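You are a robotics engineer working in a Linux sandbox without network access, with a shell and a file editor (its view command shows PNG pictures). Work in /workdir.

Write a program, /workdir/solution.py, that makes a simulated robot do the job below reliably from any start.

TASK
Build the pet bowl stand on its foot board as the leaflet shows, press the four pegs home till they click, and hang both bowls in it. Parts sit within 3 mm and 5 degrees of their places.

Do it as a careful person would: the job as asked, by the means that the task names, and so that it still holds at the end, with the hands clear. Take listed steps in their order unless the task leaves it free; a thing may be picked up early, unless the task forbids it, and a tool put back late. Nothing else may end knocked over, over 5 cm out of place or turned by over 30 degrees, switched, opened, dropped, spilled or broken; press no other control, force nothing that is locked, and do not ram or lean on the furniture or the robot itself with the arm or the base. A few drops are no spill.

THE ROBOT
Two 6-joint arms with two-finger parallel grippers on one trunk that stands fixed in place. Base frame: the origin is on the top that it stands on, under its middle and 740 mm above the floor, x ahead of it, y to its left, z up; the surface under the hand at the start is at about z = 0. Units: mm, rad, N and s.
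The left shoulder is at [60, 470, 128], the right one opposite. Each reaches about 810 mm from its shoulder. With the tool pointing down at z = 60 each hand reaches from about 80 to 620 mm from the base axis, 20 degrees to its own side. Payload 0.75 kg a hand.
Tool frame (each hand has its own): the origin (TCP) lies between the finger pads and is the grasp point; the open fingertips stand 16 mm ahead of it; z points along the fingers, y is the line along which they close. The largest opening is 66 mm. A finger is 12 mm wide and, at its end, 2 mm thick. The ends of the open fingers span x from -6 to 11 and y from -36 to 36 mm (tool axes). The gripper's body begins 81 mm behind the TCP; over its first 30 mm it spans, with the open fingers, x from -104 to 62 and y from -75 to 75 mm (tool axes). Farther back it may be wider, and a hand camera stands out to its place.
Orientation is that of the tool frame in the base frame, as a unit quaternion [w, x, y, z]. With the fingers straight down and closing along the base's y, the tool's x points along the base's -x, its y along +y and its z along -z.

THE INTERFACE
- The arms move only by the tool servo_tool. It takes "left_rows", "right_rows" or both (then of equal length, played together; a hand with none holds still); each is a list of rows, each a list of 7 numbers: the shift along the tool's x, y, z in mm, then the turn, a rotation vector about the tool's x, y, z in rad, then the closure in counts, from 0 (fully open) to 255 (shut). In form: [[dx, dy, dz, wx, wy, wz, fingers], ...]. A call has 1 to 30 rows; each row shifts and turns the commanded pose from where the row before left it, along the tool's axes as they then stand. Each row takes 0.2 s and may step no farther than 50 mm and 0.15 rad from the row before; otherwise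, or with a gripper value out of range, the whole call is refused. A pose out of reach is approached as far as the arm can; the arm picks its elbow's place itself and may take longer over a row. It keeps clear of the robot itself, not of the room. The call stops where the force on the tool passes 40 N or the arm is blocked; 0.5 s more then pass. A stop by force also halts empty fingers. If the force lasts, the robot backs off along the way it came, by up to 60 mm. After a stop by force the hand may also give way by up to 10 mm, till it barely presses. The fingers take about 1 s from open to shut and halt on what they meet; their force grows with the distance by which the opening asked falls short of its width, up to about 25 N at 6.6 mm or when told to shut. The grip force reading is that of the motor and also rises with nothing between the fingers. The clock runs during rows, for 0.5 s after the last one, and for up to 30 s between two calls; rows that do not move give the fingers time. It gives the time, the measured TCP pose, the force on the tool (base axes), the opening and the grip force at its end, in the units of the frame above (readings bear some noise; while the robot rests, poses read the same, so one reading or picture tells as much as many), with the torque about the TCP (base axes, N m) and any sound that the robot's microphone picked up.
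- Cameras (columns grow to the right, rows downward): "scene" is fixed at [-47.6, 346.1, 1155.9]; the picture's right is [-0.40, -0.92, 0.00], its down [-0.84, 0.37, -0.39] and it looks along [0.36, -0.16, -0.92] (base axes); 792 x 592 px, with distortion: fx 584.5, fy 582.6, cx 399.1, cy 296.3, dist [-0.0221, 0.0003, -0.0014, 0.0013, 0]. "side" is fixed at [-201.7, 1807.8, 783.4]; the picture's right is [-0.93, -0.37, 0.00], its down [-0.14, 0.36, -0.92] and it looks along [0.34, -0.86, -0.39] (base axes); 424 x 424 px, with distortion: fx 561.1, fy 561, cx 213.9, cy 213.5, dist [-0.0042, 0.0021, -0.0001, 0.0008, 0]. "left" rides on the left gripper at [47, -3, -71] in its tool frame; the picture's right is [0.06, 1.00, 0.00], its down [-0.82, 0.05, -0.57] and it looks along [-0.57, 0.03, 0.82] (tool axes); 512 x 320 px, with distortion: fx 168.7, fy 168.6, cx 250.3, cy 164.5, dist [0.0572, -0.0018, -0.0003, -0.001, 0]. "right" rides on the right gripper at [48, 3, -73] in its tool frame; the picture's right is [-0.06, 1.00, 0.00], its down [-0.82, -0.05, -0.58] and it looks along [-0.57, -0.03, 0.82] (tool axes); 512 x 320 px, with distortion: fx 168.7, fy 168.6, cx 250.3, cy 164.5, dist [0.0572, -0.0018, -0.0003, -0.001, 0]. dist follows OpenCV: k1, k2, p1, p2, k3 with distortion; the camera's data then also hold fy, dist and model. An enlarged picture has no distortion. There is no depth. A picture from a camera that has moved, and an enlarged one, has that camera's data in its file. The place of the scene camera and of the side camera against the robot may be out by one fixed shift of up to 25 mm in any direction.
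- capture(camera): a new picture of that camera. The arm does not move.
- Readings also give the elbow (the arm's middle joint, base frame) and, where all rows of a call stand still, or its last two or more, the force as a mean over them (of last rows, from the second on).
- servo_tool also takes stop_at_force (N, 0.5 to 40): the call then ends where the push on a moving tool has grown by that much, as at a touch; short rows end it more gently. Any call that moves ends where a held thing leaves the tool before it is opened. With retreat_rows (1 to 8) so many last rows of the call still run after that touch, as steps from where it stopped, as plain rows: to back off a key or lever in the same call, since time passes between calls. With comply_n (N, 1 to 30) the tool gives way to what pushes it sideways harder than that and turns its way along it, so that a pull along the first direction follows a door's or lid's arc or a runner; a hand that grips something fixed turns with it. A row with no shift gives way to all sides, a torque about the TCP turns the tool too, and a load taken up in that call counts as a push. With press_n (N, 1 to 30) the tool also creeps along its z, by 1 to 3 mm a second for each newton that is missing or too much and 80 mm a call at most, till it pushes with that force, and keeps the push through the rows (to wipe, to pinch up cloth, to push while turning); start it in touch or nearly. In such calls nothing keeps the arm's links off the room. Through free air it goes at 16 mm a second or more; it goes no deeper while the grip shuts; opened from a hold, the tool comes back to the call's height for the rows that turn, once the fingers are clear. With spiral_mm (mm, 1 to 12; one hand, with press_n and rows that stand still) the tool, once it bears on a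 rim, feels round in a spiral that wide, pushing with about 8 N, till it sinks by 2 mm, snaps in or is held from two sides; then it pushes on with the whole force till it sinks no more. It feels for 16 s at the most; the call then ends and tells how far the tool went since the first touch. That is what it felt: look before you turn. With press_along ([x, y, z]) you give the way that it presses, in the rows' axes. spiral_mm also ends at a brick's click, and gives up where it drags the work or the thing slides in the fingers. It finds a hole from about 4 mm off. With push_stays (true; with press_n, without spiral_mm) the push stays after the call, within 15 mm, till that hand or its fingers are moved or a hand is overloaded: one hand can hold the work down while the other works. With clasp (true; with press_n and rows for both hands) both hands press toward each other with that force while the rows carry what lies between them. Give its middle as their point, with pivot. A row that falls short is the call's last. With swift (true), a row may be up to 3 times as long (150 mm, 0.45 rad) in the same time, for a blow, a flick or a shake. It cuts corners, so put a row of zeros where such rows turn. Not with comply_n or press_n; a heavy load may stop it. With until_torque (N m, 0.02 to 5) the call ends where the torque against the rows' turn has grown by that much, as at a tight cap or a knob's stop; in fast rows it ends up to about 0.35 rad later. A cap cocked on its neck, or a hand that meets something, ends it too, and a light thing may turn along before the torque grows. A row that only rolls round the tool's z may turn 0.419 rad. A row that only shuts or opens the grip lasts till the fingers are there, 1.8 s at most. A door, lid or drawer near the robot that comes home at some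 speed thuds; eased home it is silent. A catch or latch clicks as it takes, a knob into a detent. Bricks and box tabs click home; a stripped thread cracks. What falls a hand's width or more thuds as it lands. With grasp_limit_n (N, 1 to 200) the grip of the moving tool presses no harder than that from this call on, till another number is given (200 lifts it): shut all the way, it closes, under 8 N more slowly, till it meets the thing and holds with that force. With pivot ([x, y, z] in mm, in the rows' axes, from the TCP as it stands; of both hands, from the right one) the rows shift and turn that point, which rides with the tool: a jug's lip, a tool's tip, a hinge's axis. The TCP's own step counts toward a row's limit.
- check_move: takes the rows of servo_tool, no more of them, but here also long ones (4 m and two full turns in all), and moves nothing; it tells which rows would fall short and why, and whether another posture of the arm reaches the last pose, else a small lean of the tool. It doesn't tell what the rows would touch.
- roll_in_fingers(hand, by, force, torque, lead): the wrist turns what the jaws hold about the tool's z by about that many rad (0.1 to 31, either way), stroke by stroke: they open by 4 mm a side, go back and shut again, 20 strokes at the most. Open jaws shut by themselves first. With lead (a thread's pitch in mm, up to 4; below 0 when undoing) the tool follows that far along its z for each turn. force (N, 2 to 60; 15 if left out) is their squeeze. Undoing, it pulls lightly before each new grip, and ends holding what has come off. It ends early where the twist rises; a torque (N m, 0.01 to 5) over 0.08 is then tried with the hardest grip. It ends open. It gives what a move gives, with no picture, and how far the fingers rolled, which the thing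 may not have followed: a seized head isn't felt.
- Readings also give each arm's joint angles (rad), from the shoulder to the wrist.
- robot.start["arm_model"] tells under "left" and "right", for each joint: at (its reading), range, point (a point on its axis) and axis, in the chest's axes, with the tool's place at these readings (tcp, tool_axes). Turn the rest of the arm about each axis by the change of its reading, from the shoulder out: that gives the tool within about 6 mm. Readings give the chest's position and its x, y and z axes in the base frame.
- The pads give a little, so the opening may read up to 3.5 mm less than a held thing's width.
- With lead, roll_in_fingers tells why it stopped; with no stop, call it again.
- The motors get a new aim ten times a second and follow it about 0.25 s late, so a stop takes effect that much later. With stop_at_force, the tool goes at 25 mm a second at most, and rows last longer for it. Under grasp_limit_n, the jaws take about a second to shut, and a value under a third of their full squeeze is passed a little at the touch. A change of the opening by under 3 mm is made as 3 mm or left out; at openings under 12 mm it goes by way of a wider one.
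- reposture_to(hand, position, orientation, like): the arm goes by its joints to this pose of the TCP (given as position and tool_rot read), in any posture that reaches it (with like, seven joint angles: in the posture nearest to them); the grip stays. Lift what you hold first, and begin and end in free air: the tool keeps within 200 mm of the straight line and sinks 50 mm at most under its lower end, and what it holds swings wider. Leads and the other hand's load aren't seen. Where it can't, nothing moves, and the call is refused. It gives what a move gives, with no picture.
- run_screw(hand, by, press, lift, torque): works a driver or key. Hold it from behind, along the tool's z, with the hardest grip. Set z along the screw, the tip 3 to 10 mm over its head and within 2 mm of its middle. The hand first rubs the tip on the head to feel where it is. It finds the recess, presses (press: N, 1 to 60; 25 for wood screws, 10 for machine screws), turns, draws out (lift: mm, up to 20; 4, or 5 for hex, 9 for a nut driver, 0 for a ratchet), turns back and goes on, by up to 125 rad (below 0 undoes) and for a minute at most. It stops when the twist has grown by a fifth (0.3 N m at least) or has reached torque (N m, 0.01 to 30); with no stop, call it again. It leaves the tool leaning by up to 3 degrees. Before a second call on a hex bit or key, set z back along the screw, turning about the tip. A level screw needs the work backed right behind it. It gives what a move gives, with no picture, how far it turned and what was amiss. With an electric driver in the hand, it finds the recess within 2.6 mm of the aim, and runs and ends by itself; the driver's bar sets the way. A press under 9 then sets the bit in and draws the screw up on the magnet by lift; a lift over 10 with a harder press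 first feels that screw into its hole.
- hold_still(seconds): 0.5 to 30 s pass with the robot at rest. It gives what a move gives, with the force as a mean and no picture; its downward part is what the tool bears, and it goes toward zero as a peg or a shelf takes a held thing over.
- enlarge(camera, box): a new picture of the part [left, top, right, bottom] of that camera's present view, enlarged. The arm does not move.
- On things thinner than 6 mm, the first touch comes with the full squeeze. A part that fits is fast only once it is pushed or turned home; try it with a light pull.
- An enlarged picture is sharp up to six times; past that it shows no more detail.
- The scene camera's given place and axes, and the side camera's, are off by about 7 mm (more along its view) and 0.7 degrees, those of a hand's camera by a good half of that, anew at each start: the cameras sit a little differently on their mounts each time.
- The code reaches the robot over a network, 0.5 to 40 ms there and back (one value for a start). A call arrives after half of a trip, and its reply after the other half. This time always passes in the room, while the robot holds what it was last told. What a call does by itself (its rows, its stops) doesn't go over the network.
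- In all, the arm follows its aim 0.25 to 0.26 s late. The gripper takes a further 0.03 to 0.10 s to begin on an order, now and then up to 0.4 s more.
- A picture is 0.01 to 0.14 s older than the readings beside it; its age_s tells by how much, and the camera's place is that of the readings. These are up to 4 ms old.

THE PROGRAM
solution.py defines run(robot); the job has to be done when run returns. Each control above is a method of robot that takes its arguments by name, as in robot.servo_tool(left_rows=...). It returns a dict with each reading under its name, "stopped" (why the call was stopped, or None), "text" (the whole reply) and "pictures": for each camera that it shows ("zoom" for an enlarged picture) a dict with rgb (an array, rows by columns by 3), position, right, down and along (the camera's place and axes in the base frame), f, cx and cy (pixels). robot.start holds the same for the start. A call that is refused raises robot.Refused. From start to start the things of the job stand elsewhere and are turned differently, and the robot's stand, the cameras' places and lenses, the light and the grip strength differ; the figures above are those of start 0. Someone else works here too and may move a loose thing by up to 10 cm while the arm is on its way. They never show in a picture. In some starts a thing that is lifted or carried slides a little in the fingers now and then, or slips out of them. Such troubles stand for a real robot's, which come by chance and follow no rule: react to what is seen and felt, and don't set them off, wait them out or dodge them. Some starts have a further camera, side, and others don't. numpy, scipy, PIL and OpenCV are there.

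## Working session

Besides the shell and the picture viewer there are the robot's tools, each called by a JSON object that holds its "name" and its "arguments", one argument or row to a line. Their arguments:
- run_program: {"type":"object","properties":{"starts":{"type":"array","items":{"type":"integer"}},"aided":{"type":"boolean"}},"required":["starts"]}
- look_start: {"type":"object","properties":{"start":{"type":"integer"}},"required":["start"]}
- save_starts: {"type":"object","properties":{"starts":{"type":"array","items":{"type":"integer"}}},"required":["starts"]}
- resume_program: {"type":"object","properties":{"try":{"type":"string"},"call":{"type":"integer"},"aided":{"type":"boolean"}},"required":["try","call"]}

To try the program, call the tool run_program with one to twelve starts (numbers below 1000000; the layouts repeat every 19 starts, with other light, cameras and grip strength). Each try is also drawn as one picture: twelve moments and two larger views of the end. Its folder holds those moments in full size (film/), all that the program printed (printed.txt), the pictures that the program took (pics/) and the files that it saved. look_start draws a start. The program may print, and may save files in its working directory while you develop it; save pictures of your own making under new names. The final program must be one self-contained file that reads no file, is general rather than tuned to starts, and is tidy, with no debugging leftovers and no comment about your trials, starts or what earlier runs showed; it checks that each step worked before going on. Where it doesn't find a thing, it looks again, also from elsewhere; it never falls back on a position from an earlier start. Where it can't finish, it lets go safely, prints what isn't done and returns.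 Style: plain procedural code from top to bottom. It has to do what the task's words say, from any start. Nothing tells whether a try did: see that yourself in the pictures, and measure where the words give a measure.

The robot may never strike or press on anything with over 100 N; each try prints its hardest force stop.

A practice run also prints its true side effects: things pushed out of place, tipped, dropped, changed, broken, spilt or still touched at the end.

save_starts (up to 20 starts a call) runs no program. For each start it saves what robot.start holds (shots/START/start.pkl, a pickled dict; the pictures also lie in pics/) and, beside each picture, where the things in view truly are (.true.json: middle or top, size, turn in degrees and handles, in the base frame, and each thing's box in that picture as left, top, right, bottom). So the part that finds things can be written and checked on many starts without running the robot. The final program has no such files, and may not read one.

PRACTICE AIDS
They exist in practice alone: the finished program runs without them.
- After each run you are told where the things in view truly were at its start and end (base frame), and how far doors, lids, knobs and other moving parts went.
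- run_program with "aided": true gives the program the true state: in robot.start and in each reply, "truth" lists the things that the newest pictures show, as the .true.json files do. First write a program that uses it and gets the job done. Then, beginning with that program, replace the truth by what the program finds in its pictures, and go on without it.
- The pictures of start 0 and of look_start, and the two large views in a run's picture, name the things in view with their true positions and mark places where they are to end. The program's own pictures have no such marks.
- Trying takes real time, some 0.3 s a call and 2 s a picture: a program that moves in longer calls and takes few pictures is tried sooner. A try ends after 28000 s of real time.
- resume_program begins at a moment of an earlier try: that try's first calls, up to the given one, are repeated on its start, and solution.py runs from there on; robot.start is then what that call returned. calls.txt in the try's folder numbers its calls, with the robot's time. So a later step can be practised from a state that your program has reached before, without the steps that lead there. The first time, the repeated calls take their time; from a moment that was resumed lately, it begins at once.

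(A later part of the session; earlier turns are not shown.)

View /workdir/tmp/a.png

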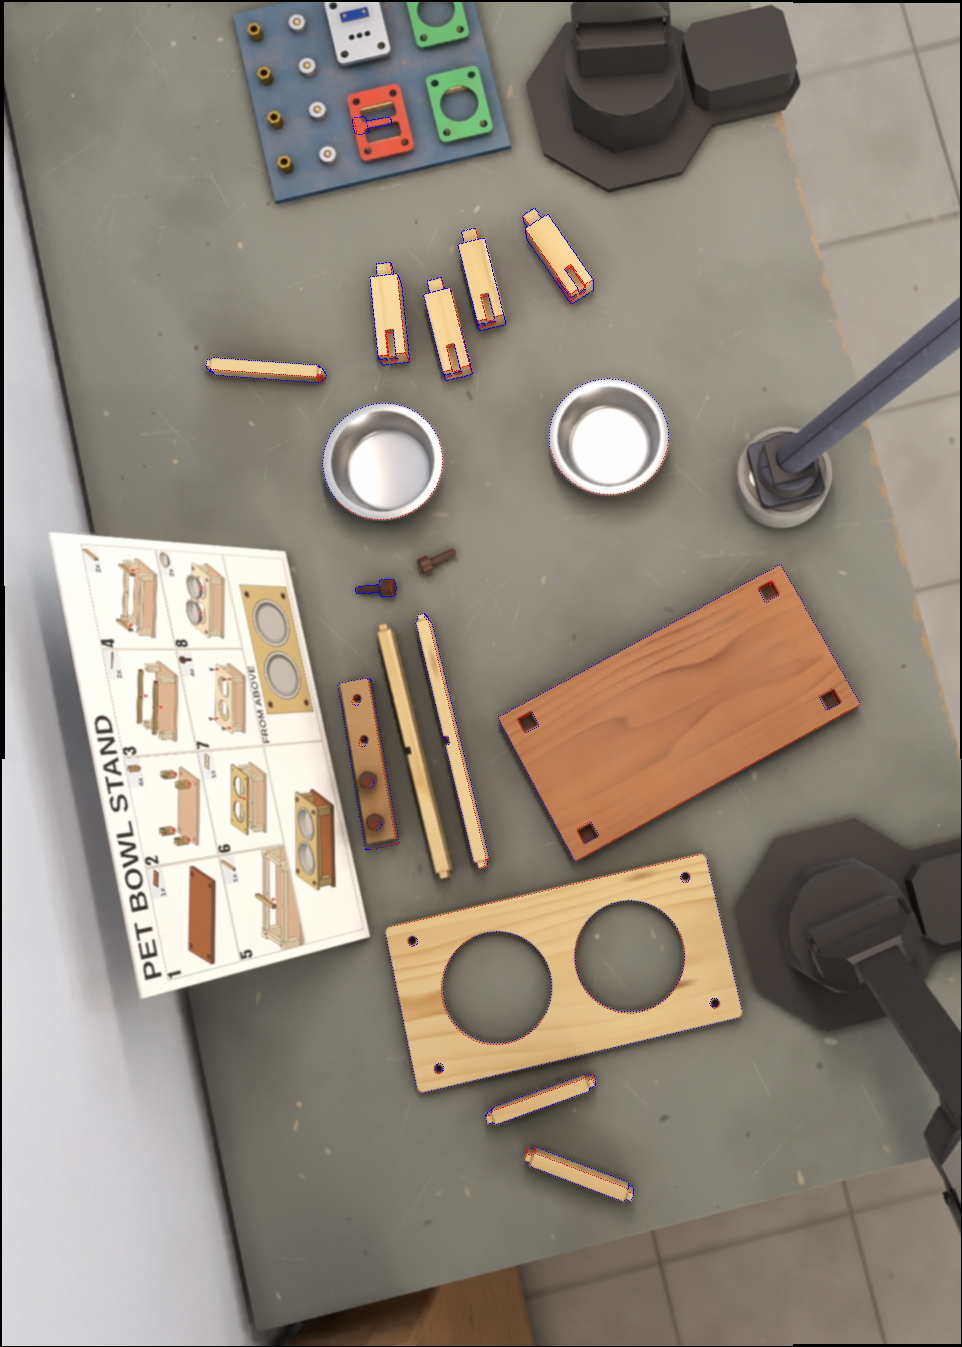

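```bash
cd /workdir && ls -la && wc -l src/*.py tmp/*.py && ls runs
```

```text
total 60
drwxr-xr-x  8 agent agent  4096 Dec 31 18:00 .
drwxr-xr-x 22 root  root   4096 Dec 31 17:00 ..
drwxr-xr-x  2 agent agent  4096 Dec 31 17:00 pics
drwxr-xr-x 16 agent agent  4096 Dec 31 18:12 runs
drwxr-xr-x 21 agent agent  4096 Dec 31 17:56 shots
-rw-r--r--  1 agent agent 22726 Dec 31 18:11 solution.py
drwxr-xr-x  2 agent agent  4096 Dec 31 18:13 src
drwxr-xr-x  3 agent agent  4096 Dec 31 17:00 start0
drwxr-xr-x  2 agent agent  4096 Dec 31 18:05 tmp
  112 src/a_kin.py
  132 src/b_fit.py
  179 src/c_loc.py
   75 src/d_parts.py
  129 src/e_survey.py
   12 src/tools.py
   56 src/x_base.py
   31 tmp/e.py
   27 tmp/meas.py
   22 tmp/t.py
  775 total
002_start8
003_start8
004_start8
005_start8
006_start0
006_start1
006_start11
006_start13
006_start14
006_start2
006_start4
006_start6
006_start7
006_start9
```

```bash
cd /workdir && cat src/a_kin.py src/b_fit.py src/c_loc.py
```

```text
import numpy as np
import cv2
from scipy.spatial.transform import Rotation

# ---------------------------------------------------------------- poses

EX, EY, EZ = np.eye(3)


def unit(v):
    v = np.asarray(v, float)
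    return v / np.linalg.norm(v)


def rot(v):
    return cv2.Rodrigues(np.asarray(v, float))[0]


def rotvec(R):
    return Rotation.from_matrix(R[:3, :3]).as_rotvec()


def pose(p=(0, 0, 0), R=None):
    T = np.eye(4)
    T[:3, 3] = p
    if R is not None:
        T[:3, :3] = R
    return T


def inv(T):
    return pose(-T[:3, :3].T @ T[:3, 3], T[:3, :3].T)


def apply(T, pts):
    return np.asarray(pts, float) @ T[:3, :3].T + T[:3, 3]


def wrap(a):
    return (a + np.pi) % (2 * np.pi) - np.pi


def blend(A, B, s):
    return pose(A[:3, 3] + s * (B[:3, 3] - A[:3, 3]), A[:3, :3] @ rot(s * rotvec(inv(A) @ B)))


def gap(A, B):
    """Distance (mm) and angle (degrees) between two poses."""
    c = (np.trace(A[:3, :3].T @ B[:3, :3]) - 1) / 2
    return np.linalg.norm(A[:3, 3] - B[:3, 3]), np.degrees(np.arccos(np.clip(c, -1, 1)))


# ---------------------------------------------------------------- the arms

SHOULDER = {'left': np.array([60., 470, 128]), 'right': np.array([60., -470, 128])}
SIDE = {'left': -1, 'right': 1}
UPPER, CRANK, FORE, HAND = 305.9, 0.1959, 300.0, 199.7
Q_MIN = np.array([-3.054, -1.815, 0.035, -3.054, -1.833, -3.054])
Q_MAX = np.array([3.054, 1.222, 3.107, 3.054, 2.199, 3.054])


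def arm_frames(hand, q):
    """Tool pose, and a point on and the direction of each joint's axis."""
    s, base = SIDE[hand], SHOULDER[hand]
    R1 = rot(EZ * s * q[0])
    elbow = base + R1 @ rot(EY * (q[1] + CRANK)) @ EZ * UPPER
    R3 = R1 @ rot(EY * (q[1] + q[2]))
    wrist = elbow + R3[:, 2] * FORE
    R4 = R3 @ rot(EZ * s * q[3])
    R6 = R4 @ rot(EY * q[4]) @ rot(EZ * s * q[5])
    points = np.array([base, base, elbow, wrist, wrist, wrist])
    axes = np.array([s * EZ, R1[:, 1], R1[:, 1], s * R3[:, 2], R4[:, 1], s * R6[:, 2]])
    return pose(wrist + R6[:, 2] * HAND, R6), points, axes


def fk(hand, q):
    return arm_frames(hand, q)[0]


def jacobian(hand, q):
    T, points, axes = arm_frames(hand, q)
    return np.vstack([np.cross(axes, T[:3, 3] - points).T, axes.T])


def ik(hand, T, near=None):
    """Joint angles for a tool pose (elbow up), or None if it is too far."""
    s = SIDE[hand]
    w = T[:3, 3] - T[:3, 2] * HAND - SHOULDER[hand]
    r, d = np.hypot(w[0], w[1]), np.linalg.norm(w)
    if d > UPPER + FORE - 0.01 or d < 20:
        return None
    turn = np.arctan2(w[1], w[0])
    bend = np.arccos((d * d - UPPER ** 2 - FORE ** 2) / (2 * UPPER * FORE))
    lean = np.arctan2(r, w[2]) - np.arctan2(FORE * np.sin(bend), UPPER + FORE * np.cos(bend))
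    M = (rot(EZ * turn) @ rot(EY * (lean + bend))).T @ T[:3, :3]
    a, b, c = np.arctan2(M[1, 2], M[0, 2]), np.arccos(np.clip(M[2, 2], -1, 1)), np.arctan2(M[2, 1], -M[2, 0])
    q = np.array([s * turn, lean - CRANK, bend + CRANK, s * a, b, s * c])
    if near is not None:
        if near[4] < 0:
            q[3:] = q[3] + np.pi, -b, q[5] + np.pi
        for j in (0, 3, 5):
            q[j] = near[j] + wrap(q[j] - near[j])
    return q


def read_pose(reply, hand):
    w, x, y, z = reply[hand + '_tool_rot']
    return pose(reply[hand + '_position'], Rotation.from_quat([x, y, z, w]).as_matrix())


def read_joints(reply, hand):
    return np.delete(np.array(reply[hand + '_joint angles'], float), 2)


# ---------------------------------------------------------------- shapes as edge points

def edge_points(a, b, n1, n2, r, step=2.0):
    """Rows of point, direction, the two faces' normals and the rounding, along one edge."""
    a, b = np.asarray(a, float), np.asarray(b, float)
    n = max(1, int(round((np.linalg.norm(b - a) - 2 * abs(r)) / step)))
    d = unit(b - a)
    a, b = a + d * abs(r), b - d * abs(r)
    return [np.r_[a + (b - a) * (i + 0.5) / n, d, n1, n2, r] for i in range(n)]


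def ring_points(centre, radius, up, out, r=0.0, step=2.0):
    """The same for a level circle; up and out (+1 or -1) give its two faces."""
    n = max(16, int(2 * np.pi * radius / step))
    rows = []
    for a in (np.arange(n) + 0.5) * 2 * np.pi / n:
        e = np.array([np.cos(a), np.sin(a), 0])
        rows.append(np.r_[centre + radius * e, np.cross(EZ, e), up * EZ, out * e, r])
    return rows


def block_shape(solids, cuts=(), bevel=0.3, step=2.0):
    """Edge points and filled cells of boxes (x0, x1, y0, y1, z0, z1) with boxes cut out."""
    every = np.array(list(solids) + list(cuts), float).reshape(-1, 3, 2)
    marks = [np.unique(every[:, k]) for k in range(3)]
    mid = np.stack(np.meshgrid(*[(m[1:] + m[:-1]) / 2 for m in marks], indexing='ij'), -1)
    inside = [((mid > b[:, 0]) & (mid < b[:, 1])).all(-1) for b in every]
    filled = np.any(inside[:len(solids)], 0) & ~np.any(inside[len(solids):] + [np.zeros_like(inside[0])], 0)
    padded, rows, axes = np.pad(filled, 1), [], np.eye(3)
    for k in range(3):
        i, j = (k + 1) % 3, (k + 2) % 3
        grid = padded.transpose(k, i, j)
        for u, v in np.ndindex(len(marks[i]), len(marks[j])):
            four = grid[1:-1, u:u + 2, v:v + 2].reshape(-1, 4)
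            code = np.where(four.sum(1) == 1, four.argmax(1), np.where(four.sum(1) == 3, 4 + four.argmin(1), -1))
            ends = np.r_[0, np.flatnonzero(np.diff(code)) + 1, len(code)]
            for lo, hi in zip(ends, ends[1:]):
                c = code[lo]
                if c >= 0:
                    s = 1 if c < 4 else -1
                    at = marks[i][u] * axes[i] + marks[j][v] * axes[j]
                    rows += edge_points(at + marks[k][lo] * axes[k], at + marks[k][hi] * axes[k],
                                        s * (1 - c % 4 // 2 * 2) * axes[i], s * (1 - c % 2 * 2) * axes[j],
                                        bevel if c < 4 else -1e-3, step)
    boxes = []
    for u, v in np.ndindex(filled.shape[1:]):
        ends = np.flatnonzero(np.diff(np.r_[0, filled[:, u, v], 0]))
        boxes += [[marks[0][[lo, hi]], marks[1][u:u + 2], marks[2][v:v + 2]] for lo, hi in ends.reshape(-1, 2)]
    return dict(edges=np.array(rows), boxes=np.array(boxes), holes=[], rods=[])


def hidden(shape, pts, eye, behind=False):
    """Which points (in the shape's frame) the shape hides from the eye, or lies behind."""
    ray = (eye - pts) * (-3.0 if behind else 1.0)
    ray[np.abs(ray) < 1e-9] = 1e-9
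    out = np.zeros(len(pts), bool)
    if len(shape['boxes']):
        t = (shape['boxes'][None] - pts[:, None, :, None]) / ray[:, None, :, None]
        t0, t1 = np.maximum(t.min(3).max(2), 0), np.minimum(t.max(3).min(2), 1)
        hit = t1 > t0
        for x, y, radius in shape['holes']:
            free = [np.hypot(pts[:, :1] + s * ray[:, :1] - x, pts[:, 1:2] + s * ray[:, 1:2] - y) < radius for s in (t0, t1)]
            hit &= ~(free[0] & free[1])
        out |= hit.any(1)
    for radius, z0, z1 in shape['rods']:
        t = np.sort((np.array([z0, z1]) - pts[:, 2:]) / ray[:, 2:], 1).clip(0, 1)
        near = (-(pts[:, :2] * ray[:, :2]).sum(1) / (ray[:, :2] ** 2).sum(1)).clip(t[:, 0], t[:, 1])
        out |= (t[:, 1] > t[:, 0]) & (np.linalg.norm(pts[:, :2] + near[:, None] * ray[:, :2], axis=1) < radius)
    return out


def visible_edges(shape, eye):
    """Point, direction, outward normal and outline flag of the edge points that face the eye."""
    E = shape['edges']
    P, D, N1, N2, r = E[:, :3], E[:, 3:6], E[:, 6:9], E[:, 9:12], E[:, 12:]
    centre = P - r * (N1 + N2)
    ray = eye - centre
    dist = np.linalg.norm(ray, axis=1, keepdims=True)
    ray = ray / dist
    a, b = (ray * N1).sum(1), (ray * N2).sum(1)
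    rod = ~N1.any(1)
    outline = rod | ((r[:, 0] >= 0) & (np.minimum(a, b) < 0))
    side = np.cross(D, ray)
    side /= np.linalg.norm(side, axis=1, keepdims=True) + 1e-9
    side *= np.where(rod | ((side * (N1 + N2)).sum(1) > 0), 1, -1)[:, None]
    N = np.where(outline[:, None], side, (N1 + N2) * 0.7071)
    N[rod] += ray[rod] * (r / dist)[rod]
    P = centre + r * N
    keep = (rod | np.where(r[:, 0] >= 0, np.maximum(a, b) > 0.03, np.minimum(a, b) > 0.1))
    keep &= np.abs((D * ray).sum(1)) < 0.995
    keep[keep] = ~hidden(shape, P[keep] + N[keep] * (0.25 + 0.45 * r[keep] * ~rod[keep, None]), eye)
    return P[keep], D[keep], side[keep], outline[keep]


# ---------------------------------------------------------------- pictures

def as_view(pic):
    R = np.column_stack([pic['right'], pic['down'], pic['along']])
    u, _, vt = np.linalg.svd(R)
    return dict(T=pose(pic['position'], u @ vt), f=np.array([pic['f'], pic.get('fy', pic['f'])]),
                c=np.array([pic['cx'], pic['cy']]), dist=pic.get('dist'),
                rgb=cv2.GaussianBlur(pic['rgb'].astype(np.float32), (0, 0), 0.7))


def pixels(view, pts):
    """Pixels of points given in the camera's frame."""
    xy = pts[..., :2] / np.maximum(pts[..., 2:], 1e-3)
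    if view['dist'] is not None:
        k1, k2, p1, p2 = view['dist'][:4]
        x, y = xy[..., 0].clip(-2.5, 2.5), xy[..., 1].clip(-2.5, 2.5)
        rr = x * x + y * y
        g = 1 + k1 * rr + k2 * rr * rr
        xy = np.stack([x * g + 2 * p1 * x * y + p2 * (rr + 2 * x * x), y * g + p1 * (rr + 2 * y * y) + 2 * p2 * x * y], -1)
    return xy * view['f'] + view['c']


def project(view, pts):
    return pixels(view, apply(inv(view['T']), pts))


def in_picture(view, uv, margin=2):
    h, w = view['rgb'].shape[:2]
    return (uv[..., 0] > margin) & (uv[..., 0] < w - 1 - margin) & (uv[..., 1] > margin) & (uv[..., 1] < h - 1 - margin)


def sample(img, uv):
    uv = np.asarray(uv, np.float32)
    flat = uv.reshape(len(uv), -1, 2)
    out = cv2.remap(img, flat[..., 0], flat[..., 1], cv2.INTER_LINEAR, borderMode=cv2.BORDER_REPLICATE)
    return out.reshape(uv.shape[:-1] + img.shape[2:])


def chroma(rgb):
    x = np.log(rgb + 6.0)
    return np.stack([x[..., 0] - x[..., 1], x[..., 1] - x[..., 2]], -1)


def bench_colour(view):
    """Chroma and brightness of the bare bench in a picture that shows much of it."""
    grid = np.stack(np.meshgrid(np.arange(120, 600, 10.), np.arange(-450, 650, 10.), [0.]), -1).reshape(-1, 3)
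    seen = apply(inv(view['T']), grid)
    uv = pixels(view, seen)
    rgb = sample(view['rgb'], uv[in_picture(view, uv) & (seen[:, 2] > 50)])
    c, light = chroma(rgb), rgb.mean(1)
    plain = (c[:, 0] < np.percentile(c[:, 0], 40)) & (light > 0.6 * np.median(light))
    return np.median(c[plain], 0), np.median(light[plain])


def material_map(view, material):
    """How much each pixel looks like the material, 0 to 1."""
    if material not in view:
        if 'chroma' not in view:
            view['chroma'] = chroma(view['rgb']) - view['grey']
        a, b, light = view['chroma'][..., 0], view['chroma'][..., 1], view['rgb'].mean(2)
        ramp = lambda x, lo, hi: ((x - lo) / (hi - lo)).clip(0, 1)
        glare = ramp(light, 190, 240)
        if material == 'pine':
            m = ramp(0.5 * a + b + 0.09 * glare, 0.10, 0.22) * ramp(a - 0.45 * b, 0.21, 0.13)
        elif material == 'board':
            m = ramp(a - 0.3 * b + 0.05 * glare, 0.14, 0.24) * ramp(b - 0.35 * a, -0.02, 0.06)
        elif material == 'beech':
            m = ramp(a + 0.06 * glare, 0.13, 0.20) * ramp(b + 0.06 * glare, 0.12, 0.20) * ramp(a - 0.5 * b + 0.03 * glare, 0.03, 0.09)
        elif material == 'peg':
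            m = ramp(a, 0.14, 0.30) * ramp(a - 1.2 * b, 0.02, 0.12) * ramp(light, 150, 120)
        else:
            m = ramp(b + 0.3 * np.abs(a), 0.0, -0.04) * ramp(light, 60, 90)
        view[material] = m.astype(np.float32)
    return view[material]


def outline_field(view, material):
    """For each of twelve outward directions, the distance to the material's nearest such outline."""
    key = material + ' outline'
    if key not in view:
        m = cv2.GaussianBlur(material_map(view, material), (0, 0), 1.0)
        gx, gy = cv2.Sobel(m, cv2.CV_32F, 1, 0), cv2.Sobel(m, cv2.CV_32F, 0, 1)
        solid = (m > 0.5).astype(np.uint8)
        rim = (solid > cv2.erode(solid, np.ones((3, 3), np.uint8))) & (np.hypot(gx, gy) > 0.4)
        v, u = np.nonzero(rim)
        angle = np.arctan2(-gy[v, u], -gx[v, u])
        field = np.empty((12,) + m.shape, np.uint8)
        for k in range(12):
            near = np.abs(wrap(angle - k * np.pi / 6)) < 0.42
            img = np.ones(m.shape, np.uint8)
            img[v[near], u[near]] = 0
            field[k] = (2 * cv2.distanceTransform(img, cv2.DIST_L2, 3)).clip(0, 255)
        view[key] = field
    return view[key]


def twist(x):
    return pose(x[:3], rot(x[3:]))


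def untwist(T):
    return np.r_[T[:3, 3], rotvec(T)]


def adjoint(T):
    """Carries a small twist from T's frame to the frame that T is given in."""
    R = T[:3, :3]
    return np.block([[R, np.cross(T[:3, 3], R.T).T], [np.zeros((3, 3)), R]])


def spread(T, shift, turn, frame=None):
    """Covariance in T's frame of shifts (mm) and turns (degrees) in a frame (by default the base's axes at T)."""
    A = adjoint(inv(T) @ (pose(T[:3, 3]) if frame is None else frame))
    return A @ np.diag(np.r_[np.ones(3) * shift, np.radians(np.ones(3) * turn)] ** 2 + 1e-12) @ A.T


def edges_in_view(view, shape, T, others=()):
    """The edge points of a shape that a picture shows, with their pixels and outward normals there."""
    eye = view['T'][:3, 3]
    P, D, N, outline = visible_edges(shape, apply(inv(T), eye))
    C = inv(view['T']) @ T
    seen = apply(C, P)
    uv = pixels(view, seen)
    keep = in_picture(view, uv, 3) & (seen[:, 2] > 25)
    if view.get('blocked') is not None and keep.any():
        keep &= sample(view['blocked'], uv) == 0
    for other, U in others:
        keep[keep] = ~hidden(other, apply(inv(U) @ T, P[keep] + 0.4 * N[keep]), apply(inv(U), eye))
    P, D, N, outline, uv = P[keep], D[keep], N[keep], outline[keep], uv[keep]
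    along = pixels(view, apply(C, P + 0.1 * D)) - uv
    length = np.linalg.norm(along, axis=1, keepdims=True) + 1e-9
    normal = along[:, ::-1] * [1, -1] / length
    normal *= np.where(((pixels(view, apply(C, P + 0.1 * N)) - uv) * normal).sum(1) < 0, -1, 1)[:, None]
    return P, N, outline, uv, normal, length[:, 0] * 10


def search(view, shape, T, cov, others=(), count=900):
    """Coarse pose: of many drawn from the prior, the one whose outline best matches the material's."""
    field, rng = outline_field(view, shape['material']), np.random.default_rng(0)
    root, eye = np.linalg.cholesky(cov + 1e-12 * np.eye(6)), view['T'][:3, 3]
    mean, scatter, best = np.zeros(6), np.eye(6) * 1.3, 0.0
    for turn in range(6):
        centre = T @ twist(root @ mean)
        P, N, outline, uv, normal, _ = edges_in_view(view, shape, centre, others)
        outline[outline] = ~hidden(shape, P[outline] + 1.2 * N[outline], apply(inv(centre), eye), True)
        if outline.sum() < 8:
            return centre, 0.0
        pick = np.flatnonzero(outline)[np.linspace(0, outline.sum() - 1, min(outline.sum(), 90)).astype(int)]
        P, bins = P[pick], np.round(np.arctan2(normal[pick, 1], normal[pick, 0]) * 6 / np.pi).astype(int) % 12
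        weight = np.bincount(bins, minlength=12)[bins] ** -0.5
        z = mean + rng.standard_normal((count * (2 if turn == 0 else 1), 6)) @ np.linalg.cholesky(scatter).T
        z[0] = mean
        x = z @ root.T
        C = inv(view['T']) @ T
        moved = np.einsum('kij,nj->kni', C[:3, :3] @ Rotation.from_rotvec(x[:, 3:]).as_matrix(), P)
        uv = pixels(view, moved + apply(C, x[:, :3])[:, None])
        reach = max(1.5, 0.3 * np.median(np.linalg.norm(uv - uv[0], axis=2)))
        inside = in_picture(view, uv)
        at = np.where(inside[..., None], uv + 0.5, 0).astype(int)
        match = np.where(inside, 1 / (1 + (field[bins, at[..., 1], at[..., 0]] / (2 * reach)) ** 2), 0.3)
        score = match @ weight / weight.sum()
        order = np.argsort(0.002 * (z ** 2).sum(1) - score)[:25]
        mean, best = z[order[0]], score[order[0]]
        scatter = (z[order] - mean).T @ (z[order] - mean) / 25 + 1e-5 * np.eye(6)
    return T @ twist(root @ mean), best


def find_edges(view, material, uv, normal, outline, reach):
    """Offsets (px) along the normals, and weights, of the three likeliest edges at each point."""
    s = np.arange(-reach - 2.5, reach + 2.51, 0.5)
    at = uv[:, None] + s[None, :, None] * normal[:, None]
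    side = normal[:, None, ::-1] * [1, -1]
    rgb = sum(sample(view['rgb'], at + k * side) for k in (-1.2, 0, 1.2)) / 3
    own = sample(material_map(view, material), at)
    g = np.linalg.norm(rgb[:, 2:] - rgb[:, :-2], axis=2) * 100 / (rgb[:, 1:-1].mean(2) + 30)
    left, mid, right = g[:, 3:-5], g[:, 4:-4], g[:, 5:-3]
    inner, outer = own[:, :-10], own[:, 10:]
    strength = mid / (mid + 8) * inner * np.where(outline[:, None], 1 - 0.5 * outer, 0.5 * outer)
    strength *= (mid >= left) & (mid > right) & (mid > 1.5)
    offset = s[5:-5] + 0.25 * (left - right) / np.minimum(left - 2 * mid + right, -1e-6)
    top = np.argsort(-strength, 1)[:, :3]
    return np.take_along_axis(offset, top, 1), np.take_along_axis(strength, top, 1)


def refine(views, shape, T, prior, cov, others=(), start=1.5):
    """Fine pose from the edges in the pictures: the pose, its covariance and the share of outline found."""
    info, post, share = np.linalg.inv(cov + 1e-12 * np.eye(6)), cov, 0.0
    for slack in (start, 0.6 * start, 0.35 * start, 0.3, 0.25):
        found = []
        for view in views:
            P, N, outline, uv, normal, scale = edges_in_view(view, shape, T, others)
            if len(P):
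                C = inv(view['T']) @ T
                px = view['f'][0] / apply(C, P)[:, 2]
                tol = np.maximum(slack * px, 0.4 + 0.6 * slack)
                offset, strength = find_edges(view, shape['material'], uv, normal, outline, int(min(2.5 * np.median(tol) + 1, 30)))
                move = [pixels(view, apply(C, P + 0.01 * e)) - uv for e in np.eye(3)]
                J = np.column_stack([(m * normal).sum(1) * 100 for m in move])
                noise = np.hypot(0.3, 0.2 * px) * np.sqrt(np.maximum(1, 3 / scale))
                found.append((np.c_[J, np.cross(P, J)], offset, strength, tol, noise, outline))
        if not found:
            return T, cov, 0.0
        J, offset, strength, tol, noise, outline = map(np.concatenate, zip(*found))
        away, x, rows = untwist(inv(prior) @ T), np.zeros(6), np.arange(len(J))
        for _ in range(4):
            miss = offset - (J @ x)[:, None]
            vote = strength / (1 + (miss / tol[:, None]) ** 2) ** 2
            pick = vote.argmax(1)
            w = vote[rows, pick] / noise ** 2
            post = np.linalg.inv(J.T @ (J * w[:, None]) + info)
            x = post @ (J.T @ (w * offset[rows, pick]) - info @ away)
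        T = T @ twist(x)
        good = ((np.abs(miss) < 2 * tol[:, None]) & (strength > 0.12)).any(1)
        share = good[outline].sum() / max(outline.sum(), 15)
    return T, post, share
```

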